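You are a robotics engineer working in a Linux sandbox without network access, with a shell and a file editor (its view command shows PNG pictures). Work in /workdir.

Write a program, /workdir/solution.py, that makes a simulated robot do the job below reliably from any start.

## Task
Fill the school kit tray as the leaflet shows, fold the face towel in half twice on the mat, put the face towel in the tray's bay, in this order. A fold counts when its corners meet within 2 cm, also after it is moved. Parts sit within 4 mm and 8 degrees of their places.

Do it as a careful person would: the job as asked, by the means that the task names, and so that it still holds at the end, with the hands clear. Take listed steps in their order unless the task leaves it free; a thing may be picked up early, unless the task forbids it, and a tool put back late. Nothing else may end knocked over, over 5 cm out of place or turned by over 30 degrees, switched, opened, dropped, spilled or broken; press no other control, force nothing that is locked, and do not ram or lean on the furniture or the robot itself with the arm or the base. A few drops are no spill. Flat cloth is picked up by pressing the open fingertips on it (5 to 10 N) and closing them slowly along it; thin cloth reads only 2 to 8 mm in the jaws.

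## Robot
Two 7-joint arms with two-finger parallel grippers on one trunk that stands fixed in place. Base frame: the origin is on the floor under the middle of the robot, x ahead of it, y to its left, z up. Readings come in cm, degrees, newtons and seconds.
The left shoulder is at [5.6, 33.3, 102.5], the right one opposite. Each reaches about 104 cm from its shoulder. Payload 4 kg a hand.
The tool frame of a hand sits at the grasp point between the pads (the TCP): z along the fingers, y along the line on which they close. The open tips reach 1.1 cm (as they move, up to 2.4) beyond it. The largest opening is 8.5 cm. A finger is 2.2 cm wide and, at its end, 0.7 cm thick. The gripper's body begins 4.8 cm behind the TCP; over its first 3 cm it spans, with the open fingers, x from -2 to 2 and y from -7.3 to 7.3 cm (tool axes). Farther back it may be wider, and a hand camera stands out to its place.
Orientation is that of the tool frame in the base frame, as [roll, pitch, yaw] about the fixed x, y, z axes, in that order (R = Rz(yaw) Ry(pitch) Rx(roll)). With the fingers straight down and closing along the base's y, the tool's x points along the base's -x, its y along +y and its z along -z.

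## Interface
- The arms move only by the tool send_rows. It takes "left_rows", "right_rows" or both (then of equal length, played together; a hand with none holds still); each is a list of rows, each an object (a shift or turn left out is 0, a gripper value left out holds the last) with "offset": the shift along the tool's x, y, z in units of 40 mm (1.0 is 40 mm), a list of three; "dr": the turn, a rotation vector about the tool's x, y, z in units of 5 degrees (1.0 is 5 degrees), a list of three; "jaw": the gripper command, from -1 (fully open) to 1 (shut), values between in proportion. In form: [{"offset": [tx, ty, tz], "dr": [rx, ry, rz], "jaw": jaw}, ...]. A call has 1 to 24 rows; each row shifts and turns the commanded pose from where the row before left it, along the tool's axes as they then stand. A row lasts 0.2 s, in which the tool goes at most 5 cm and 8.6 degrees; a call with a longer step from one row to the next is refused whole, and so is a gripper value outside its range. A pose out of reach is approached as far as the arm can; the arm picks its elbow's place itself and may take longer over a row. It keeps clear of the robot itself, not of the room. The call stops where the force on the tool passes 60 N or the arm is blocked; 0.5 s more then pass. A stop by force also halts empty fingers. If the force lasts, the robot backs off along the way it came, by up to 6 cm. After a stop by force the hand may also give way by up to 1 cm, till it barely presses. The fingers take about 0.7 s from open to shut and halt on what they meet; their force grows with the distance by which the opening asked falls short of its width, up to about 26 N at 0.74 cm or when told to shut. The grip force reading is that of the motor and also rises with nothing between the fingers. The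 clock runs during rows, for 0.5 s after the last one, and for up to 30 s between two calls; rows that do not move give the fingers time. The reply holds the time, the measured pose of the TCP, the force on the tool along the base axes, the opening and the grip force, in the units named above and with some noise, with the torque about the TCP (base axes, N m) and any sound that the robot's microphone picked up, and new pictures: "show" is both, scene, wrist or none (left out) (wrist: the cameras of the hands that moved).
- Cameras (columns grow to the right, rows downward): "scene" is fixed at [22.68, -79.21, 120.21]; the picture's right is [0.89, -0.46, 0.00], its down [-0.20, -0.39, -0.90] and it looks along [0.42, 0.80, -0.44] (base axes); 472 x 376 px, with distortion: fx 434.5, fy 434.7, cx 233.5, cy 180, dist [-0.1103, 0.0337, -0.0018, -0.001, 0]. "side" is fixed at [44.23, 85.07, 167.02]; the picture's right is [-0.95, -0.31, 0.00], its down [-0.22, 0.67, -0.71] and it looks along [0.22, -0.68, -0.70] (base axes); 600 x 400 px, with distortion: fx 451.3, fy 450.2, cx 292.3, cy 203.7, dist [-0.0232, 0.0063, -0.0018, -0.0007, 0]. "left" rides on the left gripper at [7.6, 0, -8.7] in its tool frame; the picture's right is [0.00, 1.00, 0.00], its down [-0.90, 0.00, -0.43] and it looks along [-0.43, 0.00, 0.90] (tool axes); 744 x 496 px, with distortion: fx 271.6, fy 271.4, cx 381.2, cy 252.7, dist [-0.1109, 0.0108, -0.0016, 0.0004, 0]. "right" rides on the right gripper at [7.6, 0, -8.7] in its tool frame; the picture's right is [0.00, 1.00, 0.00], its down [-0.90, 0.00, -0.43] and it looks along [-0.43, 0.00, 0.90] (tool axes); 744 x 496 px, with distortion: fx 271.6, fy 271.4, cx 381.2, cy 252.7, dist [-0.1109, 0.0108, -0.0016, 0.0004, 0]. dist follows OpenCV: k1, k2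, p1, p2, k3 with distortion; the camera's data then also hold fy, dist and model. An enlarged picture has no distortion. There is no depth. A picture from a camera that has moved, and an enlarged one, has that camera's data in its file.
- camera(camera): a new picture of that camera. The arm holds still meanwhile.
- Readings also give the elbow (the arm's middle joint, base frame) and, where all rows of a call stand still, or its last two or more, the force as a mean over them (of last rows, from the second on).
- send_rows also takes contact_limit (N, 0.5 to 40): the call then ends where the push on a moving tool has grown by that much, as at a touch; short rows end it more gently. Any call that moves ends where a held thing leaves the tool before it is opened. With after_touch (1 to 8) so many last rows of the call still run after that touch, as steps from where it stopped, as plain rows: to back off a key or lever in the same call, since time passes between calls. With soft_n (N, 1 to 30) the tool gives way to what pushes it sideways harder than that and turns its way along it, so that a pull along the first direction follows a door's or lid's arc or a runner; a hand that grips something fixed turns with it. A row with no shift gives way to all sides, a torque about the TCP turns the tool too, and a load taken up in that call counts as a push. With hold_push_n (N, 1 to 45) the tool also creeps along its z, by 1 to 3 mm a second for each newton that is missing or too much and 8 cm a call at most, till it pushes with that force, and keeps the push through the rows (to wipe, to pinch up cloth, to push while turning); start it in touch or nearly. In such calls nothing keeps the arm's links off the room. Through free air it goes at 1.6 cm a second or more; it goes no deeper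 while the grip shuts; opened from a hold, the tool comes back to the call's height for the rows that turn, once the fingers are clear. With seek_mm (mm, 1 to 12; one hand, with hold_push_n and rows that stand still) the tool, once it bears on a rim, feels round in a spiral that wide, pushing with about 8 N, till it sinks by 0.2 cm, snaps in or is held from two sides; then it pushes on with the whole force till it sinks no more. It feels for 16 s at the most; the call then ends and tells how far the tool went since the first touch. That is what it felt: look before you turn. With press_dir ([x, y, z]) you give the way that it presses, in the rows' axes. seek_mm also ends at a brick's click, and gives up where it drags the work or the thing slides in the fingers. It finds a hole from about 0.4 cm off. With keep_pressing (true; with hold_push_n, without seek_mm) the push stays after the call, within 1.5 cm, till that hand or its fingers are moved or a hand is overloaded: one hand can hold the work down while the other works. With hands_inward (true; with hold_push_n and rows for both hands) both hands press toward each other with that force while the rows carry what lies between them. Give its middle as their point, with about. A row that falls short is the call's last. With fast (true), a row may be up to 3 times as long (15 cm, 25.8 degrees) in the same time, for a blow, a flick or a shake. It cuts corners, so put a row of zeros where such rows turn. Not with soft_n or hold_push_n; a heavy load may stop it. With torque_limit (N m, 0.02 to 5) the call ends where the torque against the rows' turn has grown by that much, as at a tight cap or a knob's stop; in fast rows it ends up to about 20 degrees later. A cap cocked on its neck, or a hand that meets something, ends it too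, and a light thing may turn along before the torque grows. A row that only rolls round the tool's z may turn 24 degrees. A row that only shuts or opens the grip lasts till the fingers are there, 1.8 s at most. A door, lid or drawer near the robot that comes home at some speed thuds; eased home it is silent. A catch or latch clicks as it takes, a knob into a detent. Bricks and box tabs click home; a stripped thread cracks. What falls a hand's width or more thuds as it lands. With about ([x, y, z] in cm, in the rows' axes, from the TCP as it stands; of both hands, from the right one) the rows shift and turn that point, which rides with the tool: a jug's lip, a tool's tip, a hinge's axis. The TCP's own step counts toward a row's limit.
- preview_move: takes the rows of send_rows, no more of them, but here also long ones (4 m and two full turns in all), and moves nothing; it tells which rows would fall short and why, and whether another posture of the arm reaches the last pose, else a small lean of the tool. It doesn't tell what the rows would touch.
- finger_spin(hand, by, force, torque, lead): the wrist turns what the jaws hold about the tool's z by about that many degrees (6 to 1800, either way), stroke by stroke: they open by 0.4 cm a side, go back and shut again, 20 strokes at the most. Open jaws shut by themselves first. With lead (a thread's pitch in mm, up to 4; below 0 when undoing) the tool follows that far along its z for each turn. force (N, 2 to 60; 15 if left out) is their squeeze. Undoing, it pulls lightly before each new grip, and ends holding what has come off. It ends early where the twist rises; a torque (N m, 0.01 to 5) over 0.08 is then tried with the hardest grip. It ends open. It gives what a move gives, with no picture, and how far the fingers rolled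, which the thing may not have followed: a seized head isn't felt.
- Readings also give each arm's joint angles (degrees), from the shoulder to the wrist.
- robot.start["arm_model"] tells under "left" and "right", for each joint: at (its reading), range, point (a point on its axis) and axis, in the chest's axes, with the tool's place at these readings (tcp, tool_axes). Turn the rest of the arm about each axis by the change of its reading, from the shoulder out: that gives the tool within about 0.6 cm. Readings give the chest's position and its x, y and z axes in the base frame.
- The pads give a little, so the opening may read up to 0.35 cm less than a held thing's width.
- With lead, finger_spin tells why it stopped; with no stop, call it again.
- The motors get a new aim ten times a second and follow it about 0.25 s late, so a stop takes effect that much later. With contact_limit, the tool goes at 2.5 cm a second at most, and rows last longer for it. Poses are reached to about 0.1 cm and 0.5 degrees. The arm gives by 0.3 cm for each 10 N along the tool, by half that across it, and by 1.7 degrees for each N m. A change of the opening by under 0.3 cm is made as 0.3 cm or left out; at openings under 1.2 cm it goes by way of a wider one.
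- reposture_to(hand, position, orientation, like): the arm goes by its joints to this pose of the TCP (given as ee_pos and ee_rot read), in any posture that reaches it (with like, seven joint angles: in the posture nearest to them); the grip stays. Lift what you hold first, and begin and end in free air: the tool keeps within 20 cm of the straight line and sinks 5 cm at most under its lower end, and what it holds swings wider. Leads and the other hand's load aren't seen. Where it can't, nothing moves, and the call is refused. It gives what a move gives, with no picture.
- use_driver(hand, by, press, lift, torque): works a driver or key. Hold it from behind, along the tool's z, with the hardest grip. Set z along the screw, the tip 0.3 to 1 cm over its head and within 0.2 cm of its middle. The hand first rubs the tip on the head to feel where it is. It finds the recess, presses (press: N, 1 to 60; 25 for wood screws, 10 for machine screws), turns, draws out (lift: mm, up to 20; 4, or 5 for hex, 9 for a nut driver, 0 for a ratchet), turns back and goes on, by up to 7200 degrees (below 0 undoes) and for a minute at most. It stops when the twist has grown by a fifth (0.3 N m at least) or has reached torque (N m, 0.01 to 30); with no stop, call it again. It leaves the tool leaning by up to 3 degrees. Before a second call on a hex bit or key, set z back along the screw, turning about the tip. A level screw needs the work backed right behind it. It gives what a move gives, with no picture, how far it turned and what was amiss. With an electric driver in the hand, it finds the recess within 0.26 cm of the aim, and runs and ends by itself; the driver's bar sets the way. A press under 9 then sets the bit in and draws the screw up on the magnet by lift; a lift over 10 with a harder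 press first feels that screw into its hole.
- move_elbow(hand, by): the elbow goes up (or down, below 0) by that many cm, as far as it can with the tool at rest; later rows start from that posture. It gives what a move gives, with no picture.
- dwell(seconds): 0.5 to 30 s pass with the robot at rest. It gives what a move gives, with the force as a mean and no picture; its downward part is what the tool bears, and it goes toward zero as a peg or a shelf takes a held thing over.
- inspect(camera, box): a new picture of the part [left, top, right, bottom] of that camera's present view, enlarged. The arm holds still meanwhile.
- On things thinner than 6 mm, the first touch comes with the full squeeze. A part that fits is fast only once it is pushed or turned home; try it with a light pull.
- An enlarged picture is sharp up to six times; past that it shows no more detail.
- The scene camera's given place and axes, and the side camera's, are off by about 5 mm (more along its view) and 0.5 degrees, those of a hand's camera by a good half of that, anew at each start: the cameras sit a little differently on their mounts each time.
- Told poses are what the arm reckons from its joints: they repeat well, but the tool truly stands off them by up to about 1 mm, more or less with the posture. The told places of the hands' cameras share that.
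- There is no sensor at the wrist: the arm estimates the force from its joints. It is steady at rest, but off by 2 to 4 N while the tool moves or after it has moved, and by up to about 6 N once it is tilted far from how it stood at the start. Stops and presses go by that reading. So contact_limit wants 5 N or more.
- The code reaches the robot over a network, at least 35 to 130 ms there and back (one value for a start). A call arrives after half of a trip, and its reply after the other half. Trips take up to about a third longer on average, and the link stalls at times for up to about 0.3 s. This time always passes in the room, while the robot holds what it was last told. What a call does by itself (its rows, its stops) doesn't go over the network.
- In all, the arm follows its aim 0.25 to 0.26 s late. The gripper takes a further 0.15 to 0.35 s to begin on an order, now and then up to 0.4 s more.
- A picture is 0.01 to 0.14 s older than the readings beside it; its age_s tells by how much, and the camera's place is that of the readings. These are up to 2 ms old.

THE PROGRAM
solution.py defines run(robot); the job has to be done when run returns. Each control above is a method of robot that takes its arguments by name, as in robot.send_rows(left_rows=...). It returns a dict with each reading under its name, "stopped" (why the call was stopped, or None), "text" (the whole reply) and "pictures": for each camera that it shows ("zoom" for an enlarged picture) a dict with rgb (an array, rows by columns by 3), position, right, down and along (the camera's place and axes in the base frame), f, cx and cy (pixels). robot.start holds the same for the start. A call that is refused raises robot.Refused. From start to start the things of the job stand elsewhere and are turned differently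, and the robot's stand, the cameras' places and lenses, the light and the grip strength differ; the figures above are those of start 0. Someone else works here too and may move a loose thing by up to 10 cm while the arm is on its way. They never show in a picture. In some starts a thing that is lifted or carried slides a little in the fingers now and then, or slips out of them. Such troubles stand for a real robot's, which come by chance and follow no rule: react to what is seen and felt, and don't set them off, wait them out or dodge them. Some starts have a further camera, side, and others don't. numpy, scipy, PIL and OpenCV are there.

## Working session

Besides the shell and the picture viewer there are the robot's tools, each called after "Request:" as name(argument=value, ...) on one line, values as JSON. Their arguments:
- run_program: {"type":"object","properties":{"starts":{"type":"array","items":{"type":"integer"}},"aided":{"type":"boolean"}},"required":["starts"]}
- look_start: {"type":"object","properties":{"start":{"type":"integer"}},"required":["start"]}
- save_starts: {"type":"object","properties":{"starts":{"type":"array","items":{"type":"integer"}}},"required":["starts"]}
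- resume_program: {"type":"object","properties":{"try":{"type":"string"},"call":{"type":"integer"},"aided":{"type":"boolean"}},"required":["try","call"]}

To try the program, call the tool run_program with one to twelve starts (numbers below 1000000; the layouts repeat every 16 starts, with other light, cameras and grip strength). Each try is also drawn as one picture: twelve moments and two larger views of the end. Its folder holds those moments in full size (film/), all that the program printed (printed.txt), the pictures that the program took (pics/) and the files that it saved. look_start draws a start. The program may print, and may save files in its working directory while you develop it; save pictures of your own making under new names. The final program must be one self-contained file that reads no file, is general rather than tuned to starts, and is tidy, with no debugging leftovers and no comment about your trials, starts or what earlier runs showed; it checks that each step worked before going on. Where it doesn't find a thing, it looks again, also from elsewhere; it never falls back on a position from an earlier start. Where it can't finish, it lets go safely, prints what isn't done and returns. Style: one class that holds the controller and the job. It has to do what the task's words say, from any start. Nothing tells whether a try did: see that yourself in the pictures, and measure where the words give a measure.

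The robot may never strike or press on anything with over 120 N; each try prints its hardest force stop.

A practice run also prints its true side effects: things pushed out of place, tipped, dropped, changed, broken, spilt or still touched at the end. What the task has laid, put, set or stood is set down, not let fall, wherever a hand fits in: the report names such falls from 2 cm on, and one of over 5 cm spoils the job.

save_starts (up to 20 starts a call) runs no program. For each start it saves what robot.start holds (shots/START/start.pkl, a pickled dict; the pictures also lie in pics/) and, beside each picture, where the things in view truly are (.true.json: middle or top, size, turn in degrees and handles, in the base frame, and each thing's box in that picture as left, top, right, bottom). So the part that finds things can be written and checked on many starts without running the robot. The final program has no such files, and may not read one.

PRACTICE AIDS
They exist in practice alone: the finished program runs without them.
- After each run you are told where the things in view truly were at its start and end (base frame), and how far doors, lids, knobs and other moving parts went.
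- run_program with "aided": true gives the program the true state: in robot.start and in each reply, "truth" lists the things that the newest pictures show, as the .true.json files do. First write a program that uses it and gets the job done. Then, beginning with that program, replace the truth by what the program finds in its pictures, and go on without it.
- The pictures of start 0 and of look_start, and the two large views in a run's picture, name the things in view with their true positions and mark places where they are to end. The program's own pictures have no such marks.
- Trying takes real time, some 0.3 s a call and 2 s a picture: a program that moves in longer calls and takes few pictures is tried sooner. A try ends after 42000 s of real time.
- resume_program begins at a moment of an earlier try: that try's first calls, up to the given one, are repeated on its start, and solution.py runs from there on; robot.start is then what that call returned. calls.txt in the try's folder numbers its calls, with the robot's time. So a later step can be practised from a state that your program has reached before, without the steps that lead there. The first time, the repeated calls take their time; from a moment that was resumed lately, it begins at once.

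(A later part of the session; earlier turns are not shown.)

```bash
cd /workdir/src; cat a_head.py a_see.py
```

```text
"""Fills the school kit tray, folds the face towel twice and lays it in the tray's bay.

Lengths are in cm and angles in degrees, in the robot's base frame. The frame of the tray, and of
a part that sits in it, has x from the bay toward the sockets, y to the left and z up.
"""
import contextlib
import functools
import itertools
from collections import namedtuple

import cv2
import numpy as np
from scipy import ndimage, spatial
from scipy.spatial.transform import Rotation

X, Y, UP = np.eye(3)
HANDS = ('left', 'right')
SIDE = {'left': 1, 'right': -1}
OTHER = {'left': 'right', 'right': 'left'}
SHOULDER = {'left': np.array([6, 33, 102.5]), 'right': np.array([6, -33, 102.5])}
UPPER_ARM, FOREARM, WRIST = 42.1, 31.4, 30.95
LEAST_BEND = 6.  # the wrist flips where it straightens
TABLE = 73.0
CLEAR = TABLE + 17.5

TRAY_HEIGHT, FLOOR = 3.5, .4
BAY = np.array([-5., 0, 0])
MAT = np.array([1, 31.5, 0])
LEAFLET = np.array([(u, v, z) for u, z in ((17.5, 0), (24, 0), (32, 25.5), (38, 25.5)) for v in (1, 61)])
TOWEL, TOWEL_THICKNESS = 30.2, .6
PULL = 11.  # how far the tray is drawn toward the robot while it is filled
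SECOND_GRIP = 7.

# The share of red in each colour, and its share of blue as the imaginary part.
COLOURS = {'beige': [.375 + .27j], 'mat': [.24 + .31j, .3 + .29j], 'pink': [.43 + .3j], 'teal': [.14 + .435j, .25 + .385j],
           'white': [.338 + .315j], 'brown': [.46 + .2j], 'yellow': [.54 + .05j, .49 + .12j], 'red': [.6 + .17j, .69 + .12j],
           'green': [.24 + .2j, .3 + .17j], 'blue': [.18 + .52j, .24 + .46j], 'purple': [.37 + .41j]}
GROUND = ('beige', 'mat', 'pink', 'teal')
UNSEEN = .35

# cap: the length of the upper end that has the colour; socket and hole: the place and size of its opening in the tray.
Part = namedtuple('Part', 'name size round colour cap socket hole')
NOTEBOOK = Part('notebook', (.7, 9.4, 14.6), False, 'yellow', 10.5, (13.5, 0), (.91, 9.7))
ERASER = Part('eraser', (1.25, 2.2, 5.6), False, 'white', 5.6, (13.21, 7.51), (1.47, 2.48))
HIGHLIGHTER = Part('highlighter', (1.6, 1.6, 9.), True, 'green', 9., (13.21, -7.41), (1.8,))
CRAYONS = Part('crayon box', (2.3, 6.1, 9.5), False, 'red', 9.5, (8., 5.61), (2.58, 6.39))
TUBE = Part('pencil tube', (3.6, 3.6, 10.), True, 'blue', 2.8, (8., -2.), (3.82,))
GLUE = Part('glue stick', (2., 2., 8.5), True, 'purple', 2.6, (8., -7.11), (2.21,))
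SPIRAL = .4  # the share of the notebook's width that is its binding
LEAFLET_ORDER = (NOTEBOOK, ERASER, HIGHLIGHTER, CRAYONS, TUBE, GLUE)


class Pose(namedtuple('Pose', 'p R')):
    """A place and a rotation matrix; a @ b chains two poses."""

    def __matmul__(self, other):
        return Pose(self.p + self.R @ other.p, self.R @ other.R)

    def inverse(self):
        return Pose(-self.p @ self.R, self.R.T)

    def shifted(self, by):
        return Pose(self.p + by, self.R)

    def apply(self, points):
        return np.asarray(points, float) @ self.R.T + self.p

    def local(self, points):
        return (np.asarray(points, float) - self.p) @ self.R


# tool: the TCP in the part's frame; skew: by how much the jaws meet the part askew before they shut.
Grip = namedtuple('Grip', 'tool width lean skew cost')
# One hand's share of a part's way: it takes the part at `source` and brings it to `target`.
Leg = namedtuple('Leg', 'hand grip source target')


def ending(legs, target):
    return legs[:-1] + [legs[-1]._replace(target=target)]


def turn(axis, degrees):
    return Rotation.from_rotvec(np.radians(degrees) * np.asarray(axis, float)).as_matrix()


def rz(degrees):
    return turn(UP, degrees)


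def place(x=0., y=0., z=0., yaw=0.):
    return Pose(np.array([x, y, z], float), rz(yaw))


def norm(v):
    return np.linalg.norm(v, axis=-1)


def unit(v):
    return v / np.maximum(norm(v), 1e-9)[..., None]


def flat(v):
    return unit(np.asarray(v, float) * [1, 1, 0])


def at(p, z):
    return np.array([p[0], p[1], z], float)


def heading(v):
    return np.degrees(np.arctan2(v[..., 1], v[..., 0]))


def wrap(angle, period=360.):
    return (angle + period / 2) % period - period / 2


def above(value, limit, scale):
    """A cost that grows with the square of the excess over a limit."""
    return (np.maximum(value - limit, 0) / scale) ** 2


def cheapest(options):
    return min(options, key=lambda option: option[0], default=(np.inf, None))


def tool(azimuth, lean=0.):
    """Fingers down and leaning toward the azimuth, the camera on that side, the jaws closing across."""
    return rz(azimuth) @ turn(Y, -lean) @ np.diag([1., -1, -1])


def jaw(width):
    return float(np.clip(1 - width / 4.25, -1, 1))


def tip(width):
    """How far the fingertips stand beyond the TCP at an opening."""
    return 2.4 - 5.715 * (1 - np.sqrt(1 - ((width / 2 - .52) / 5.715) ** 2))


def hand_boxes(width):
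    """The hand at an opening, as boxes in the tool frame: (middles, half sizes)."""
    h, t = width / 2, tip(width)
    knuckle, elbow = h + 3.3, 6.2 + .13 * width
    finger = [(-1.1, 1.1, h, h + .7, t - 3.75, t), (-1.1, 1.1, h, h + 1.35, t - 4.2, t - .65),
              (-1.95, 1.95, h + .2, h + 1.4, t - 7, t - 3.5), (-1.35, 1.35, h, knuckle, t - 5.7, t - 4.2),
              (-1.35, 1.35, h, max(knuckle, (knuckle + elbow) / 2), t - 7.4, t - 5.7), (-1.35, 1.35, 0, elbow, -9, t - 7.4)]
    body = [(-2, 2, -4.2, 4.2, -10, -4.7), (-3.8, 3.8, -3.8, 3.8, -14, -10), (-5.5, -3.2, -1.5, 1.5, -11.9, -8.2),
            (6.4, 9.6, -1.5, 1.5, -11.4, -8.2), (3, 7, -.8, .8, -12.5, -10), (3, 7.7, -4.6, 4.6, -16.7, -13.5),
            (-4.6, 4.6, -4.6, 4.6, -36, -14)]
    boxes = np.array(finger + [(a, b, -d, -c, e, f) for a, b, c, d, e, f in finger] + body).reshape(-1, 3, 2)
    return boxes.mean(2), np.diff(boxes)[..., 0] / 2


def box_points(low, high, spacing):
    """Points spread over the faces of a box."""
    axes = [np.linspace(a, b, int(np.ceil((b - a) / spacing)) + 1) for a, b in zip(low, high)]
    points = np.stack(np.meshgrid(*axes), -1).reshape(-1, 3)
    return points[((points == low) | (points == high)).any(1)]


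@functools.lru_cache(None)
def hand_points(width, spacing):
    return np.vstack([box_points(m - s, m + s, spacing) for m, s in zip(*hand_boxes(width))])


def part_points(part, spacing=1.2):
    a, b, height = part.size
    points = box_points((-a / 2, -b / 2, 0), (a / 2, b / 2, height), spacing)
    if part.round:
        points[:, :2] *= np.minimum(1, a / 2 / np.maximum(norm(points[:, :2]), 1e-6))[:, None]
    return points


def hand_gap(hand_pose, width, points):
    """The least distance between the hand and some points; below zero where they meet."""
    local = hand_pose.local(points)
    local = local[(np.abs(local[:, :2]) < 13).all(1) & (local[:, 2] < 6)]
    if not len(local):
        return 3.
    middles, halves = hand_boxes(width)
    return min(3., (np.abs(local[:, None] - middles) - halves).max(2).min())


def wrist_offset(hand, pose):
    return pose.p - WRIST * pose.R[:, 2] - SHOULDER[hand]


def roll(hand, pose):
    """Roughly the last joint's angle: zero with the camera on the side away from the shoulder."""
    return -heading(flat(wrist_offset(hand, pose)) @ pose.R)


def joints(hand, pose):
    """Shoulder, elbow (as high as it goes), wrist and TCP."""
    offset = wrist_offset(hand, pose)
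    span, along = norm(offset), unit(offset)
    ahead = np.clip((UPPER_ARM ** 2 + span ** 2 - FOREARM ** 2) / (2 * span), 0, UPPER_ARM)
    elbow = ahead * along + np.sqrt(UPPER_ARM ** 2 - ahead ** 2) * unit(UP - along[2] * along)
    return np.array([0 * UP, elbow, offset, pose.p - SHOULDER[hand]]) + SHOULDER[hand]


def wrist_angles(hand, pose):
    """How far the wrist bends toward the shoulder, how far it bends in all, and how far the tool is twisted."""
    shoulder, elbow, wrist, _ = joints(hand, pose)
    forearm, fingers = unit(wrist - elbow), pose.R[:, 2]
    inward = np.cross(flat(np.cross(UP, wrist - shoulder)), forearm)
    twist = wrap(heading(np.cross(forearm, fingers) @ pose.R) + 90)
    return np.degrees(np.arctan2(fingers @ inward, fingers @ forearm)), np.degrees(np.arccos(fingers @ forearm)), twist


def strain(hand, pose):
    """How near a pose, and the 4 cm over it, come to the arm's limits; infinite beyond them."""
    offset = wrist_offset(hand, pose)
    span = norm(offset)
    if not 28 < span < 72.4 or norm(offset + 4 * UP) > 72.9:
        return np.inf
    inward, bend, twist = wrist_angles(hand, pose)
    twist = max(abs(twist), abs(roll(hand, pose)))
    if inward < LEAST_BEND or bend > 110 or twist > 150:
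        return np.inf
    return above(span, 66, 3) + above(-span, -36, 3) + above(-inward, -16, 4) + above(bend, 90, 10) + above(twist, 80, 35)


def polyline(corners, step):
    """Points at even steps along a broken line, from the first step to its end."""
    corners = np.array(corners, float)
    run = np.r_[0, np.cumsum(norm(np.diff(corners[:, :3], axis=0)))]
    marks = np.linspace(0, run[-1], int(run[-1] / step) + 2)[1:]
    return np.stack([np.interp(marks, run, column) for column in corners.T], 1)


def way(frame, *points):
    """Points given in a level frame, as (x, y, z, yaw) in the base frame."""
    return [(*frame.apply(point), heading(frame.R[:, 0])) for point in points]


def between(corners, sides):
    """The frame in the middle of an edge: its y runs from the corner on side -1 to that on side 1."""
    along = sum(sides[hand] * corners[hand] for hand in HANDS)
    return place(*sum(corners.values()) / 2, heading(along) - 90)


def fingertips(point, R, width):
    """The pose of a hand whose rounded fingertips rest on a point."""
    return Pose(point + .5 * UP - (tip(width) - .5) * R[:, 2] + .6 * np.clip(4 * R[2, 0], -1, 1) * R[:, 0], R)


def angle_between(a, b):
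    return np.degrees(Rotation.from_matrix(a.R.T @ b.R).magnitude())


class Failed(Exception):
    """A step did not work."""


class Slipped(Failed):
    """A thing has slipped out of the fingers."""


class Moved(Failed):
    """A part is not where it was seen."""

    def __init__(self, part):
        super().__init__('the %s is not where it was' % part.name)
        self.part = part


class Shape:
    """Upright prisms: edges to look for in pictures, and solids that hide what lies behind them."""

    def __init__(self, prisms, holes=()):
        self.solids, edges = [], []
        for outline, low, high in prisms:
            foot, top = outline + low * UP, outline + high * UP
            sides = unit(np.cross(np.roll(outline, -1, 0) - outline, UP))
            self.solids.append((np.vstack([sides, UP, -UP]), np.r_[(sides * outline).sum(1), high, -low]))
            for i, side in enumerate(sides):
                edges += [(top[i - 1], top[i], sides[i - 1], UP, False), (foot[i - 1], foot[i], sides[i - 1], -UP, False),
                          (foot[i], top[i], sides[i - 1], side, len(sides) > 8)]
        edges += [(rim[i - 1], rim[i], UP, UP, False) for rim in holes for i in range(len(rim))]
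        start, end, one, other, smooth = map(np.array, zip(*edges))
        counts = np.clip(norm(end - start) / .15, 1, 28).astype(int)
        self.along, self.one, self.other, self.smooth = (np.repeat(a, counts, 0) for a in (unit(end - start), one, other, smooth))
        self.points = np.vstack([a + np.outer((np.arange(n) + 1) / (n + 1), b - a) for a, b, n in zip(start, end, counts)])

    def hides(self, pose, eye, points, margin):
        """Which of the points this shape, grown by a margin, hides from an eye."""
        eye, rays = pose.local(eye), (points - eye) @ pose.R
        hidden = np.zeros(len(points), bool)
        for normals, levels in self.solids:
            closing = rays @ normals.T
            reach = (levels + margin - normals @ eye) / np.where(closing == 0, 1e-12, closing)
            hidden |= np.where(closing < 0, reach, 0).max(1) < np.where(closing < 0, 1, reach).min(1)
        return hidden

    def edges(self, pose, view, others):
        """The edge points that a view shows, as indices; others are (shape, pose, margin) that may hide them."""
        eye = pose.local(view.pose.p) - self.points
        one, other = (eye * self.one).sum(1) > 0, (eye * self.other).sum(1) > 0
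        shown = np.flatnonzero(np.where(self.smooth, one != other, one | other) & view.shows(pose.apply(self.points)))
        for shape, where, margin in [(self, pose, -.02)] + view.hands + others:
            shown = shown[~shape.hides(where, view.pose.p, pose.apply(self.points[shown]), margin)]
        return shown


def oblong(a, b, x=0., y=0.):
    return np.array([[-1, -1, 0], [1, -1, 0], [1, 1, 0], [-1, 1, 0]]) * [a / 2, b / 2, 0] + [x, y, 0]


def circle(diameter, x=0., y=0.):
    return np.array([rz(angle)[:, 0] for angle in range(0, 360, 9)]) * diameter / 2 + [x, y, 0]


def section(part, size, x=0., y=0.):
    return circle(size[0], x, y) if part.round else oblong(*size[:2], x, y)


@functools.lru_cache(None)
def part_shape(part):
    outline = oblong(part.size[0], part.size[1] - SPIRAL, 0, -SPIRAL / 2) if part is NOTEBOOK else section(part, part.size)
    return Shape([(outline, 0, part.size[2])])


@functools.lru_cache(None)
def hand_shape(width):
    return Shape([(oblong(*2 * half[:2], *middle[:2]), middle[2] - half[2], middle[2] + half[2])
                  for middle, half in zip(*hand_boxes(width)) if middle[2] > -10 and middle[0] < 1 or middle[2] < -12])


BLOCK = Shape([(oblong(10, 20, 10), 0, TRAY_HEIGHT)],
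              [section(part, part.hole, *part.socket) + TRAY_HEIGHT * UP for part in LEAFLET_ORDER])
BLOCK_TOP = place(10, 0, TRAY_HEIGHT)
WALLS = Shape([(outline, 0, TRAY_HEIGHT) for outline in (oblong(.4, 20, -14.8), oblong(20, .4, -5, 9.8), oblong(20, .4, -5, -9.8))])
STAND = Shape([(oblong(4.4, 10.6), -.3, .5), (oblong(2.4, 10.6), .5, 3)])
PAD = np.array([(1.21, -2.63, 0), (1.21, .34, 0), (1.1, .77, 0), (.78, 1.08, 0), (.35, 1.2, 0)])
OPEN_FINGERS = Shape([(np.vstack([PAD, PAD[::-1] * [-1, 1, 1]]), *ends) for ends in ((4.33, 4.86), (-4.86, -4.33))])
FINGERS_FRAME = Pose(np.zeros(3), turn(X, 90))


def stances(part, slopes=(0,)):
    """The ways in which a part rests on a level: standing, or lying with one end raised by a slope."""
    lying = [turn(Y, 90 - slope) @ rz(spin) for slope in slopes for spin in (0, 90)[:1 + (part in (ERASER, CRAYONS))]]
    return [Pose(-(part_points(part, .4) @ R[2]).min() * UP, R) for R in [np.eye(3)] * (0 in slopes) + lying]


def middle(part, pose):
    return pose.apply(part.size[2] / 2 * UP)


def reversed_ends(part, pose):
    """A lying part's pose with its ends changed over."""
    return pose @ Pose(part.size[2] * UP, turn(Y if part is NOTEBOOK else X, 180))


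def coloured_points(part, R):
    """Points that show a part's colour. White shows only on the face that is uppermost under the rotation R."""
    half = np.array([*part.size[:2], part.cap]) / 2
    grid = np.array(list(itertools.product((-1, 0, 1), (-1, -.35, .35, 1), np.linspace(-1, 1, 5))))
    if part.round:
        grid[:, :2] /= np.maximum(norm(grid[:, :2]), 1)[:, None]
    points = grid * (.82 * half - .05)
    if part.colour == 'white':
        axis = np.abs(R[2]).argmax()
        points[:, axis] = half[axis] * np.sign(R[2, axis])
    return points + (part.size[2] - half[2]) * UP


def camera_pose(picture):
    axes = np.array([picture['right'], picture['down'], picture['along']]).T
    return Pose(np.array(picture['position'], float), Rotation.from_matrix(axes).as_matrix())


class View:
    """A picture, with the pose of its camera (x to the right, y down, z along the view) and of the hands."""

    def __init__(self, picture, pose, hands):
        self.rgb, self.pose, self.hands = picture['rgb'], pose, hands
        self.size = np.array(self.rgb.shape[1::-1])
        self.focal = np.array([picture['f'], picture.get('fy', picture['f'])])
        self.centre = np.array([picture['cx'], picture['cy']])
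        self.dist = np.array(picture.get('dist', np.zeros(5)), float)

    def project(self, points):
        local = self.pose.local(points)
        x, y = (local[..., i] / np.maximum(local[..., 2], .01) for i in range(2))
        k1, k2, p1, p2, _ = self.dist
        r2 = x * x + y * y
        gain = 1 + k1 * r2 + k2 * r2 * r2 + 2 * (p1 * y + p2 * x)
        return np.stack([x * gain + p2 * r2, y * gain + p1 * r2], -1) * self.focal + self.centre

    def rays(self, pixels):
        plain = cv2.undistortPoints(((pixels - self.centre) / self.focal)[:, None], np.eye(3), self.dist)[:, 0]
        return np.c_[plain, np.ones(len(plain))] @ self.pose.R.T

    def on_level(self, pixels, z):
        rays = self.rays(pixels)
        return self.pose.p + rays * ((z - self.pose.p[2]) / np.minimum(rays[:, 2], -.01))[:, None]

    def shows(self, points):
        pixels = self.project(points)
        return ((pixels > 4) & (pixels < self.size - 5)).all(-1)

    @staticmethod
    def read(image, pixels):
        return cv2.remap(image, pixels.astype(np.float32), None, cv2.INTER_LINEAR, borderValue=UNSEEN)

    def colours(self):
        """A mask for each colour, with the table top as the white balance."""
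        image = cv2.GaussianBlur(self.rgb.astype(np.float32), (0, 0), .8) + 1
        light = image @ np.ones(3, np.float32)
        share = (image[..., 0] + 1j * image[..., 2]) / light
        beige = COLOURS['beige'][0]
        table = share[(np.abs(share - beige) < .025) & (light > 400)]
        if len(table) > 3000:
            share += beige - complex(np.median(table.real), np.median(table.imag))
        gaps = {name: np.min([np.abs(share - known) for known in some], 0) for name, some in COLOURS.items()}
        least = np.min(list(gaps.values()), 0)
        return {name: (gap == least) & (light > {'white': 400, 'beige': 200}.get(name, 75)) for name, gap in gaps.items()}

    def match(self, colour, covered=()):
        """One where the picture has a colour, zero on the bare ground, and between where other things are."""
        ground = np.any([self.colours[name] for name in GROUND], 0)
        match = np.where(self.colours[colour], 1, np.where(ground, 0, UNSEEN)).astype(np.float32)
        for points in covered:
            cv2.fillConvexPoly(match, cv2.convexHull(np.clip(self.project(points), -2000, 3000).astype(np.int32)), UNSEEN)
        return match

    def covers(self, match, bodies):
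        """How well each body, given by its points, fills a patch of its colour and leaves none round it."""
        pixels, around = self.project(bodies), circle(2)[::3, :2]
        margin = (.5 + .05 * norm(np.ptp(bodies[0], axis=0))) * self.focal[0] / norm(bodies[:, :1] - self.pose.p)[..., None]
        ring = np.take_along_axis(pixels, (pixels @ around.T).argmax(1)[..., None], 1) + margin * around
        return self.read(match, pixels).mean(1) - .5 * (self.read(match, ring) > .7).mean(1)

    def slopes(self):
        """The gradients of the colours along the columns and the rows, in units of the picture's grain."""
        image = cv2.GaussianBlur(np.log(self.rgb.astype(np.float32) + 25), (0, 0), 1.)
        slopes = [cv2.Sobel(image, -1, *order) for order in ((1, 0), (0, 1))]
        return [slope / (np.median(norm(slopes[0])) + .01) for slope in slopes]

    def ridges(self, pixels, normals, reach):
        """Along each normal: how sure each pixel is to be the crest of an edge across it, and that crest's exact place."""
        steps = np.arange(-reach - 1, reach + 2)
        line = pixels[:, None] + steps[:, None] * normals[:, None]
        (gx, gy), (nx, ny) = (self.read(slope, line) for slope in self.slopes), normals.T[..., None, None]
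        across, askew = norm(gx * nx + gy * ny), norm(gy * nx - gx * ny)[:, 1:-1]
        before, here, after = across[:, :-2], across[:, 1:-1], across[:, 2:]
        strength = np.maximum(here - 2 * askew - 1, 0) * (here > before) * (here >= after)
        return strength / (strength + 3), steps[1:-1] + (after - before) / np.maximum(4 * here - 2 * before - 2 * after, 1e-6)


def best_shift(crests, slopes, centre, scope):
    """Searches for the step that puts most edge points on crests; slopes tell their pixels per step."""
    random, reach = np.random.default_rng(0), crests.shape[1] // 2
    steps = np.vstack([np.zeros(6), random.normal(size=(3000, 6)) * scope])
    for blur in np.geomspace(max(reach / 14, 1), 1, 6):
        soft = ndimage.grey_dilation(crests, structure=-(np.arange(-int(2 * blur), int(2 * blur) + 1)[None] / blur) ** 2 / 5)
        offsets = np.clip(np.rint(steps @ slopes.T).astype(int) + reach, 0, 2 * reach)
        scores = soft[np.arange(len(soft)), offsets].mean(1) - .004 * ((steps + centre) ** 2).sum(1)
        best = steps[np.argsort(-scores)[:80]]
        jitter = np.linalg.inv(slopes.T @ slopes / len(slopes) / (blur / 2) ** 2 + 6 * np.eye(6) / scope ** 2)
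        steps = np.vstack([best, best.repeat(14, 0) + random.multivariate_normal(np.zeros(6), jitter, 80 * 14)])
    return best[0]


def fit(shape, pose, frame, spread, views, others):
    """Moves a shape till its edges lie on those in the views.

    It shifts along and turns about the axes of `frame`, by about `spread`. Returns the pose, and the share
    of the edge points that the pictures bear out.
    """
    def moved(step):
        change = step * spread
        return frame @ Pose(change[:3], Rotation.from_rotvec(change[3:], degrees=True).as_matrix()) @ frame.inverse() @ pose

    step = np.zeros(6)
    for scope in (1., .3, 0, 0):
        now, nudged, lines, slopes = moved(step), [moved(step + .01 * axis) for axis in np.eye(6)], [], []
        for view in views:
            shown = shape.edges(now, view, others)
            points = shape.points[shown]
            pixels = view.project(now.apply(points))
            normals = unit(view.project(now.apply(points + .01 * shape.along[shown])) - pixels) @ [[0, 1], [-1, 0]]
            slopes.append(np.stack([((view.project(near.apply(points)) - pixels) * normals).sum(1) / .01 for near in nudged], 1))
            lines += [(view, pixels, normals)] if len(shown) else []
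        slopes = np.vstack(slopes)
        if len(slopes) < 20:
            return pose, 0.
        reach = int(np.clip(2.5 * scope * np.percentile(norm(slopes), 90), 6, 200))
        crests, offsets = map(np.vstack, zip(*(view.ridges(pixels, normals, reach) for view, pixels, normals in lines)))
        change = best_shift(crests, slopes, step, scope) if scope else np.zeros(6)
        for window in (2.5, 2, 1.5, 1.5):
            weights = crests / (1 + ((offsets - (slopes @ change)[:, None]) / window) ** 2) ** 2
            nearest = np.arange(len(weights)), weights.argmax(1)
            weighted = slopes.T * weights[nearest] / 16
            change = np.linalg.solve(weighted @ slopes + np.eye(6), weighted @ offsets[nearest] - step)
        step += change
    return moved(step), (weights[nearest] > .2).mean()


def spot(points, stance, views, matches, allowed):
    """The likeliest places of a coloured thing, as (match, pose): its stance, turned about the vertical and shifted."""
    random, points = np.random.default_rng(0), stance.apply(points)

    def placed(states, points):
        across = (points[..., 0] + 1j * points[..., 1]) * np.exp(1j * states[:, 2:]) + states[:, :1] + 1j * states[:, 1:2]
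        return np.stack(np.broadcast_arrays(across.real, across.imag, points[..., 2]), -1)

    def scores(states):
        return np.mean([view.covers(match, placed(states, points)) for view, match in zip(views, matches)], 0)

    seeds = [np.zeros((0, 3))]
    for view, match in zip(views, matches):
        blobs = ndimage.label(match == 1)[0]
        if blobs.any():
            odds = np.bincount(blobs.ravel())[blobs[blobs > 0]] ** -.5
            pixels = random.choice(np.argwhere(blobs)[:, ::-1], 6000, p=odds / odds.sum())
            anchors, states = random.choice(points, 6000), np.c_[np.zeros((6000, 2)), random.uniform(-np.pi, np.pi, 6000)]
            states[:, :2] = (view.on_level(pixels, anchors[:, 2]) - placed(states, anchors[:, None])[:, 0])[:, :2]
            seeds.append(states[allowed(np.c_[states[:, :2], np.full(6000, TABLE)])][:2000])
    states, found = np.vstack(seeds), []
    if not len(states):
        return found
    states = states[np.argsort(-scores(states))[:100]]
    for jitter in (1, .7, .5, .3, .2, .1):
        tries = states[:, None] + np.vstack([np.zeros(3), random.normal(size=(15, 3))]) * [jitter, jitter, 2 * jitter / norm(points[:, :2]).max()]
        marks = scores(tries.reshape(-1, 3)).reshape(-1, 16)
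        states, marks = tries[np.arange(len(tries)), marks.argmax(1)], marks.max(1)
    middles = placed(states, points).mean(1)
    while len(found) < 4 and marks.max() > .4:
        x, y, yaw = states[marks.argmax()]
        found.append((marks.max(), place(x, y, 0, np.degrees(yaw)) @ stance))
        marks[(norm(middles - middles[marks.argmax()]) < 1.5) & (np.abs(np.cos(states[:, 2] - yaw)) > .9)] = 0
    return found
```

```bash
cd /workdir/src; cat b_move.py f_towel.py
```

```text
class KitPacker:
    """The controller of both arms, and the job."""

    def __init__(self, robot):
        self.robot = robot
        self.state = dict(robot.start)
        self.aim = {hand: self.pose(hand) for hand in HANDS}
        self.mount = {hand: self.pose(hand).inverse() @ camera_pose(robot.start['pictures'][hand]) for hand in HANDS}
        self.bench = self.tray = self.stand = None
        self.places, self.seated, self.held, self.astray = {}, [], {}, {}

    # ------------------------------------------------------------------ moving

    def call(self, control, **arguments):
        reply = getattr(self.robot, control)(**arguments)
        self.state.update(reply)
        for hand in HANDS:
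            if hand + '_rows' in arguments or arguments.get('hand') == hand:
                self.aim[hand] = self.pose(hand)
        if 'left the tool' in (reply.get('stopped') or ''):
            raise Slipped('something slipped out of the fingers')
        return reply

    def pose(self, hand):
        return Pose(np.array(self.state[hand + '_ee_pos'], float),
                    Rotation.from_euler('xyz', self.state[hand + '_ee_rot'], degrees=True).as_matrix())

    def width(self, hand):
        return self.state[hand + '_grip_width']

    @staticmethod
    def line(hand, start, end, step=4.6, turning=7.5):
        """Poses from start to end, a row apart; the tool rolls the way that keeps its last joint in range."""
        axis = np.cross(start.R[:, 2], end.R[:, 2])
        swing = np.degrees(np.arctan2(norm(axis), start.R[:, 2] @ end.R[:, 2]))
        wanted = roll(hand, end) - roll(hand, start)
        twist = wanted + wrap(heading(end.R[:, 0] @ turn(unit(axis), swing) @ start.R) - wanted)
        count = int(max(norm(end.p - start.p) / step, np.hypot(swing, twist) / turning)) + 1
        return [Pose(start.p + t * (end.p - start.p), turn(unit(axis), swing * t) @ start.R @ rz(twist * t))
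                for t in np.arange(1, count + 1) / count]

    def rows(self, hand, path):
        rows, last = [], self.aim[hand]
        for pose in path:
            change = last.inverse() @ pose
            vector = Rotation.from_matrix(change.R).as_rotvec(degrees=True)
            count = int(max(norm(change.p) / 4.95, norm(vector) / 8.5)) + 1
            for i in range(count):
                offset = Rotation.from_rotvec(-vector * i / count, degrees=True).apply(change.p / count)
                rows.append({'offset': (offset / 4).tolist(), 'dr': (vector / count / 5).tolist()})
            last = pose
        return rows

    def follow(self, paths, width=None, **options):
        """Plays paths of one or both hands together; tells whether they ran to their end."""
        rows = {hand: self.rows(hand, path) for hand, path in paths.items()}
        count = max(map(len, rows.values()))
        for some in rows.values():
            some += [{} for _ in range(count - len(some))]
            if width is not None:
                some[0]['jaw'] = jaw(width)
        for i in range(0, count, 24):
            reply = self.call('send_rows', **{hand + '_rows': some[i:i + 24] for hand, some in rows.items()}, **options)
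            if reply['stopped'] or 'out of reach' in reply['text']:
                return False
        for hand, path in paths.items():  # friction stops the arm a little short of its aim
            self.aim[hand] = self.pose(hand).shifted(.6 * np.clip(path[-1].p - self.pose(hand).p, -.15, .15))
        return True

    def move(self, goals, step=4.6, **options):
        return self.follow({hand: self.line(hand, self.pose(hand), goal, step) for hand, goal in goals.items()}, **options)

    def rise(self, hand, by, step=1.2):
        self.move({hand: self.pose(hand).shifted(by * UP)}, step)

    def grip(self, hand, width):
        self.call('send_rows', **{hand + '_rows': [{'jaw': jaw(width)}]})

    def bulk(self, hand, spacing):
        """Points of a hand and what it holds, in the tool frame."""
        points = hand_points(self.width(hand), 2 * spacing)
        if hand not in self.held:
            return points
        part, grip = self.held[hand]
        return np.vstack([points, grip.tool.local(part_points(part, spacing))])

    def raised(self, hand, pose, level):
        return pose.shifted(max(0., level - pose.apply(self.bulk(hand, 50.))[:, 2].min()) * UP)

    def within_reach(self, hand, pose):
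        """Leans a pose about its lowest point till the arm reaches it with a bent wrist."""
        bulk = self.bulk(hand, 50.)
        for _ in range(60):
            offset = wrist_offset(hand, pose)
            too_far = norm(offset) > 72.6
            if not too_far and wrist_angles(hand, pose)[0] >= LEAST_BEND:
                break
            pivot = min(pose.apply(bulk), key=lambda point: point[2])
            lean = turn(unit(np.cross(offset, offset + SHOULDER[hand] - pivot)) if too_far else flat(np.cross(UP, offset)), 1.)
            pose = Pose(pivot + lean @ (pose.p - pivot), lean @ pose.R)
        return pose

    def lifts(self, hand, path):
        """How far each pose of a path has to rise: an empty hand passes over everything, a load as low as is safe."""
        if hand not in self.held:
            bulk = self.bulk(hand, 50.)
            return np.array([max(0., CLEAR - pose.apply(bulk)[:, 2].min()) for pose in path])
        tops = np.vstack([points for points, _ in self.obstacles(self.tray, self.places, None)[1:]])
        tree, bulk, lifts = spatial.cKDTree(tops[:, :2]), self.bulk(hand, 1.5), []
        for pose in path:
            points = pose.apply(bulk)
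            margin = min(4., 1.3 + .2 * min(norm((pose.p - end.p)[:2]) for end in (path[0], path[-1])))
            pairs = spatial.cKDTree(points[:, :2]).sparse_distance_matrix(tree, margin, output_type='ndarray')
            lifts.append(np.r_[0, TABLE + 3.5 - points[:, 2], tops[pairs['j'], 2] + 2 - points[pairs['i'], 2]].max())
        return ndimage.maximum_filter1d(lifts, 5)

    def route(self, hand, goal):
        """A path straight up, across above what is on the bench, and straight down to the goal."""
        start = self.pose(hand)
        level = [start] + self.line(hand, start, goal, 1.5 if hand in self.held else 2.3, 3.75)
        for i in range(1, len(level) - 1):
            inward = wrist_angles(hand, level[i])[0]
            lean = np.clip(20 - inward, 0, 3 * min(i, len(level) - 1 - i))
            level[i] = Pose(level[i].p, turn(flat(np.cross(UP, wrist_offset(hand, level[i]))), lean) @ level[i].R)
        across = [pose.shifted(lift * UP) for pose, lift in zip(level, self.lifts(hand, level))]
        path = self.line(hand, start, across[0], 3.) + across[::2] + across[-1:] * 2 + self.line(hand, across[-1], goal, 3.)
        return [self.within_reach(hand, pose) for pose in path[:-1]] + [goal]

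    def travel(self, hand, goal, width=None):
        """Takes a hand to a pose over the top of everything, in another posture of the arm if need be."""
        if hand not in self.held and self.state[hand + '_joint angles'][5] < -LEAST_BEND:
            self.unwind(hand)
        if not self.follow({hand: self.route(hand, goal)}, width=width):
            self.unwind(hand)
            if not self.follow({hand: self.route(hand, goal)}, width=width):
                raise Failed('the %s arm cannot get there' % hand)

    def unwind(self, hand):
        """Draws a hand back, high over the bench, and gives the arm its plain posture: elbow up, wrist unwound."""
        self.move({hand: self.within_reach(hand, self.raised(hand, self.pose(hand), CLEAR + 6))})
        here, azimuth = self.pose(hand), 5 * SIDE[hand]
        spot = at(SHOULDER[hand] + 40 * rz(azimuth)[:, 0], CLEAR + 16)
        self.move({hand: Pose(spot, tool(azimuth + roll(hand, here) * -.8))})
        for lean in (0, 45):
            with contextlib.suppress(self.robot.Refused):
                orientation = Rotation.from_matrix(tool(azimuth, lean)).as_euler('xyz', degrees=True)
                return self.call('reposture_to', hand=hand, position=spot.tolist(), orientation=orientation.tolist(),
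                                 like=[-5., 10., 0., 100., 0., 65. - lean, 0.])
            here = self.pose(hand)
            wrist = here.p - WRIST * here.R[:, 2]
            swing = np.cross(here.R[:, 2], unit(wrist - self.state[hand + '_elbow']))
            R = turn(unit(swing), np.degrees(np.arcsin(norm(swing)))) @ here.R
            self.move({hand: Pose(spot, R)})

    def elbow_up(self, hand):
        gain = joints(hand, self.pose(hand))[1, 2] - self.state[hand + '_elbow'][2]
        if gain > 5:
            with contextlib.suppress(self.robot.Refused):
                self.call('move_elbow', hand=hand, by=float(gain - .5))

    def park(self, hand):
        rest = Pose(np.array([43, 52 * SIDE[hand], 100.]), tool(0, 10))
        if norm(self.pose(hand).p - rest.p) > 2:
            self.travel(hand, rest)
            self.elbow_up(hand)

    # ------------------------------------------------------------------ folding the towel

    @staticmethod
    def outline(view, height, whole=True):
        """The towel's outline in a view, taken to lie at a height over the table; fingers may cut it into pieces."""
        mask = cv2.morphologyEx(view.colours['pink'].astype(np.uint8), cv2.MORPH_OPEN, np.ones((2, 2)), anchor=(0, 0))
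        pieces = sorted(cv2.findContours(mask, cv2.RETR_EXTERNAL, cv2.CHAIN_APPROX_NONE)[0], key=cv2.contourArea, reverse=True)
        if not pieces or cv2.contourArea(pieces[0]) < 800:
            raise Failed('the towel is not to be seen')
        pieces = pieces[:1] if whole else [piece for piece in pieces if cv2.contourArea(piece) > 60]
        return view.on_level(np.vstack(pieces)[:, 0].astype(float), TABLE + height) - height * UP

    def see_towel(self, around, height):
        """Looks down on the towel; returns its outline, and the pose and size of the oblong round it, turned nearly as `around`."""
        back = self.bench.R[:, 0] * max(abs(around.R[:, 0] @ self.bench.R[:, 0]) * 16, 16)
        over = Pose(at(around.p - back, TABLE + 25), self.bench.R @ tool(0, 28))
        hand = self.free_hand(over)
        self.travel(hand, self.within_reach(hand, over), width=8.5)
        outline = self.outline(self.look(hand), height)
        (x, y), _, angle = cv2.minAreaRect(outline[:, :2].astype(np.float32))
        cloth = place(x, y, TABLE, heading(around.R[:, 0]) + wrap(angle - heading(around.R[:, 0]), 90))
        return outline, cloth, np.ptp(cloth.local(outline), axis=0)[:2]

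    @staticmethod
    def corner(outline, frame, x, y):
        return outline[(outline @ frame.R @ [x, y, 0]).argmax()]

    def see_corner(self, hand, frame, x, y, expected, height):
        """Finds a corner of the towel from where a hand stands; x and y tell which one in a frame."""
        outline = self.outline(self.look(hand), height, False)
        near = outline[norm(outline - expected) < 7]
        if not len(near) or norm(self.corner(near, frame, x, y) - expected) > 5:
            raise Failed('the towel is not where it was')
        return self.corner(near, frame, x, y)

    def stance(self, hand, frame, points, lean, sides=(-90, 90)):
        """The best tool axes, within a frame, for carrying cloth along its x through some points: (cost, axes)."""
        things = self.obstacles(self.tray, self.places, None)
        options = []
        for side in sides:
            poses = [fingertips(point, frame.R @ tool(side, lean), 0) for point in points]
            cost = sum(strain(hand, pose) + sum(above(-hand_gap(pose, 3., thing), -1, .3) for thing, _ in things) for pose in poses)
            options.append((cost + lean / 8, tool(side, lean)))
        return cheapest(options)

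    def pinch(self, spots, width, layers, force=7):
        """Presses open fingertips on the towel and closes them along it; spots are the poses of the touch."""
        for height in (3, 0):
            self.move({hand: fingertips(spot.p + (layers * .55 + height) * UP, spot.R, width) for hand, spot in spots.items()}, width=width)
        rows = [{}] * 3 + [{'jaw': jaw(opening)} for opening in np.linspace(width, 0, 5)[1:]]
        down = -next(iter(spots.values())).R[2]
        self.call('send_rows', **{hand + '_rows': rows for hand in spots}, hold_push_n=force, press_dir=down.tolist())
        self.check_pinch(spots, layers)

    def check_pinch(self, hands, layers):
        if min(map(self.width, hands)) < .15 * layers:
            raise Slipped('the towel is not in the fingers')

    def carry(self, holds, corners, step=1.8):
        """Moves pinched cloth along a broken line of (x, y, z, yaw); holds are the fingertips' poses in the moving frame."""
        corners = np.array(corners)
        corners[:, 3] = np.unwrap(corners[:, 3], period=360)
        frames = [place(*values) for values in polyline(corners, step)]
        paths = {hand: [self.within_reach(hand, fingertips(*(frame @ hold), 0)) for frame in frames] for hand, hold in holds.items()}
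        if not self.follow(paths):
            raise Failed('the arms cannot carry the towel there')

    def release(self, hands, width):
        self.call('send_rows', **{hand + '_rows': [{'jaw': jaw(width)}] for hand in hands})
        self.move({hand: self.within_reach(hand, self.pose(hand).shifted(5 * UP)) for hand in hands}, 1.4)

    def first_fold(self):
        """Lays one edge of the open towel on the opposite one, a hand at each corner; returns the frame of the second fold."""
        mat = self.bench @ place(*MAT)
        outline, cloth, size = self.see_towel(mat, .45)
        if np.abs(size - TOWEL - .8).max() > 2.5:
            raise Failed('the towel does not lie open')
        span, options = TOWEL / 2 - P['iv'] + P['slack'], []
        for frame, lean in itertools.product((cloth, cloth @ place(yaw=90)), (10, 20, 28, 35)):
            sides = {hand: SIDE[hand] * np.sign(frame.R[1, 1]) for hand in HANDS}
            top = frame.local(mat.p)[0] - 20
            stances = {hand: self.stance(hand, frame, frame.apply([[-13.5, side * span, 0], [top, side * span, 13], [top + 17, side * span, 4]]), lean)
                       for hand, side in sides.items()}
            options.append((sum(cost for cost, _ in stances.values()), (frame, sides, top, {hand: R for hand, (_, R) in stances.items()})))
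        cost, (frame, sides, top, axes) = cheapest(options)
        if cost == np.inf:
            raise Failed('the hands do not reach the towel')
        onward = -np.sign(frame.local(self.tray.apply(BAY))[1] - frame.local(mat.p)[1])

        corners = {hand: self.corner(outline, frame, -1, side) for hand, side in sides.items()}
        for hand in HANDS:
            self.travel(hand, self.within_reach(hand, fingertips(corners[hand] + 9 * UP, frame.R @ axes[hand], 4.5)), width=4.5)
        seen = {hand: self.see_corner(hand, frame, -1, side, corners[hand], .5) for hand, side in sides.items()}
        if max(norm(seen[hand] - corners[hand]) for hand in HANDS) > 1.5:
            raise Failed('the towel is not where it was')
        edge = between(seen, sides)
        self.pinch({hand: Pose(seen[hand] + edge.R @ [P['iu'], -side * P['iv'], 0], edge.R @ axes[hand]) for hand, side in sides.items()}, 4.5, 1)

        holds = {hand: Pose(side * span * Y, axes[hand]) for hand, side in sides.items()}
        frame = Pose(frame.p, edge.R)
        start = frame.local(edge.p) + P['iu'] * X
        aside = start[1] + np.clip(frame.local(self.bench.apply(MAT - 1.5 * Y))[1] - start[1], -2, 2) * P['steer']
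        self.carry(holds, way(frame, start + .2 * UP, start + [-1, 0, 5], (top, aside, 13), (top + 5, aside, 13), (top + 9, aside, 10)))
        self.check_pinch(HANDS, 1)
        seen = {hand: self.see_corner(hand, frame, 1, side, frame.apply([top + 21, aside + side * TOWEL / 2, 0]), .6) for hand, side in sides.items()}
        end = between(seen, sides) @ place(-P['short1'], onward * P['shift'])
        holds = {hand: Pose(side * (span - P['slack2']) * Y, axes[hand]) for hand, side in sides.items()}
        self.carry(holds, way(frame, (top + 9, aside, 10)) + way(end, (-4, 0, 6.5), (-1.5, 0, 4), (0, 0, 1.5)), 1.4)
        self.check_pinch(HANDS, 1)
        self.release(HANDS, 3.)
        return end @ place(-3.5, 0, 0, 90 * onward), -onward

    def second_fold(self, around, open_side):
        """Lays one end of the halved towel on the other, holding the middle of that end; returns the folded towel's pose."""
        outline, frame, size = self.see_towel(around, 1.)
        if np.abs(size - [TOWEL + 1.5, TOWEL / 2 + .5]).max() > 2.5:
            raise Failed('the first fold is not true')
        across = -open_side * P['pos']
        start, end = (self.corner(outline, frame, x, open_side) for x in (-1, 1))
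        points = [start + frame.R @ [2, across, 0], frame.p + 12 * UP, end + frame.R @ [-4, across, 3]]
        _, (hand, axes) = cheapest((cost, (hand, axes)) for hand in HANDS for lean in (20, 28, 35)
                                   for cost, axes in [self.stance(hand, frame, points, lean)])
        self.park(OTHER[hand])
        self.travel(hand, self.within_reach(hand, fingertips(points[0] + 10 * UP, frame.R @ axes, 4.5)), width=4.5)
        seen = self.see_corner(hand, frame, -1, open_side, start, .6)
        if norm(seen - start) > 1.5:
            raise Failed('the towel is not where it was')
        spot = Pose(seen, frame.R) @ place(P['ins'], across)
        self.pinch({hand: spot @ Pose(np.zeros(3), axes)}, 4.5, 2)

        holds = {hand: Pose(np.zeros(3), axes)}
        self.carry(holds, way(spot, (0, 0, .5), (.5, 0, 5), (6, 0, 10.5), (12, 0, 12), (15, 0, 10)))
        self.check_pinch(holds, 2)
        end = Pose(self.see_corner(hand, frame, 1, open_side, end, 1.1), frame.R) @ place(-P['short2'], across + open_side * P['skew'])
        self.carry(holds, way(spot, (15, 0, 10)) + way(end, (-3.5, 0, 7), (-1.2, 0, 4.5), (0, 0, 2.5)), 1.4)
        self.check_pinch(holds, 2)
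        self.release(holds, 3.5)
        return end @ place(-4)

    def stow(self, around):
        """Takes the folded towel by its last fold and draws it into the bay."""
        outline, frame, size = self.see_towel(around, 1.8)
        if np.abs(size - TOWEL / 2 - .8).max() > 2.5:
            raise Failed('the second fold is not true')
        width = P['w3']
        spot = frame @ place(width / 2 - P['off3'] - size[0] / 2)
        bay = self.tray @ place(*BAY, 90)
        _, (hand, axes) = cheapest((cost + self.stance(hand, bay, [bay.apply([-5, 0, 2])], lean, (side,))[0], (hand, axes))
                                   for hand in HANDS for lean in (10, 20, 28, 35) for side in (-90, 90)
                                   for cost, axes in [self.stance(hand, frame, [spot.p], lean, (side,))])
        self.park(OTHER[hand])
        self.travel(hand, self.within_reach(hand, fingertips(spot.p + 8 * UP, frame.R @ axes, width)), width=width)
        self.pinch({hand: spot @ Pose(np.zeros(3), axes)}, width, 4, 10)

        holds, hi, x = {hand: Pose(np.zeros(3), axes)}, P['hi'], P['x3']
        self.mark('pinched', hand)
        self.rise(hand, 2, 1.)
        self.carry(holds, way(spot, (0, 0, 3), (-1.5, 0, hi)) + way(bay, (14, 0, hi), (4, 0, hi), (x + 2.5, 0, 5), (x + .7, 0, P['z3'] + .5), (x, 0, P['z3'])), 1.6)
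        self.check_pinch(holds, 4)
        self.mark('laid', hand)
        self.move({hand: self.pose(hand).shifted(bay.R @ [-P['rel'], 0, .6])}, .6, width=P['wrel'])
        self.rise(hand, 6, 1.5)
        return bay
```

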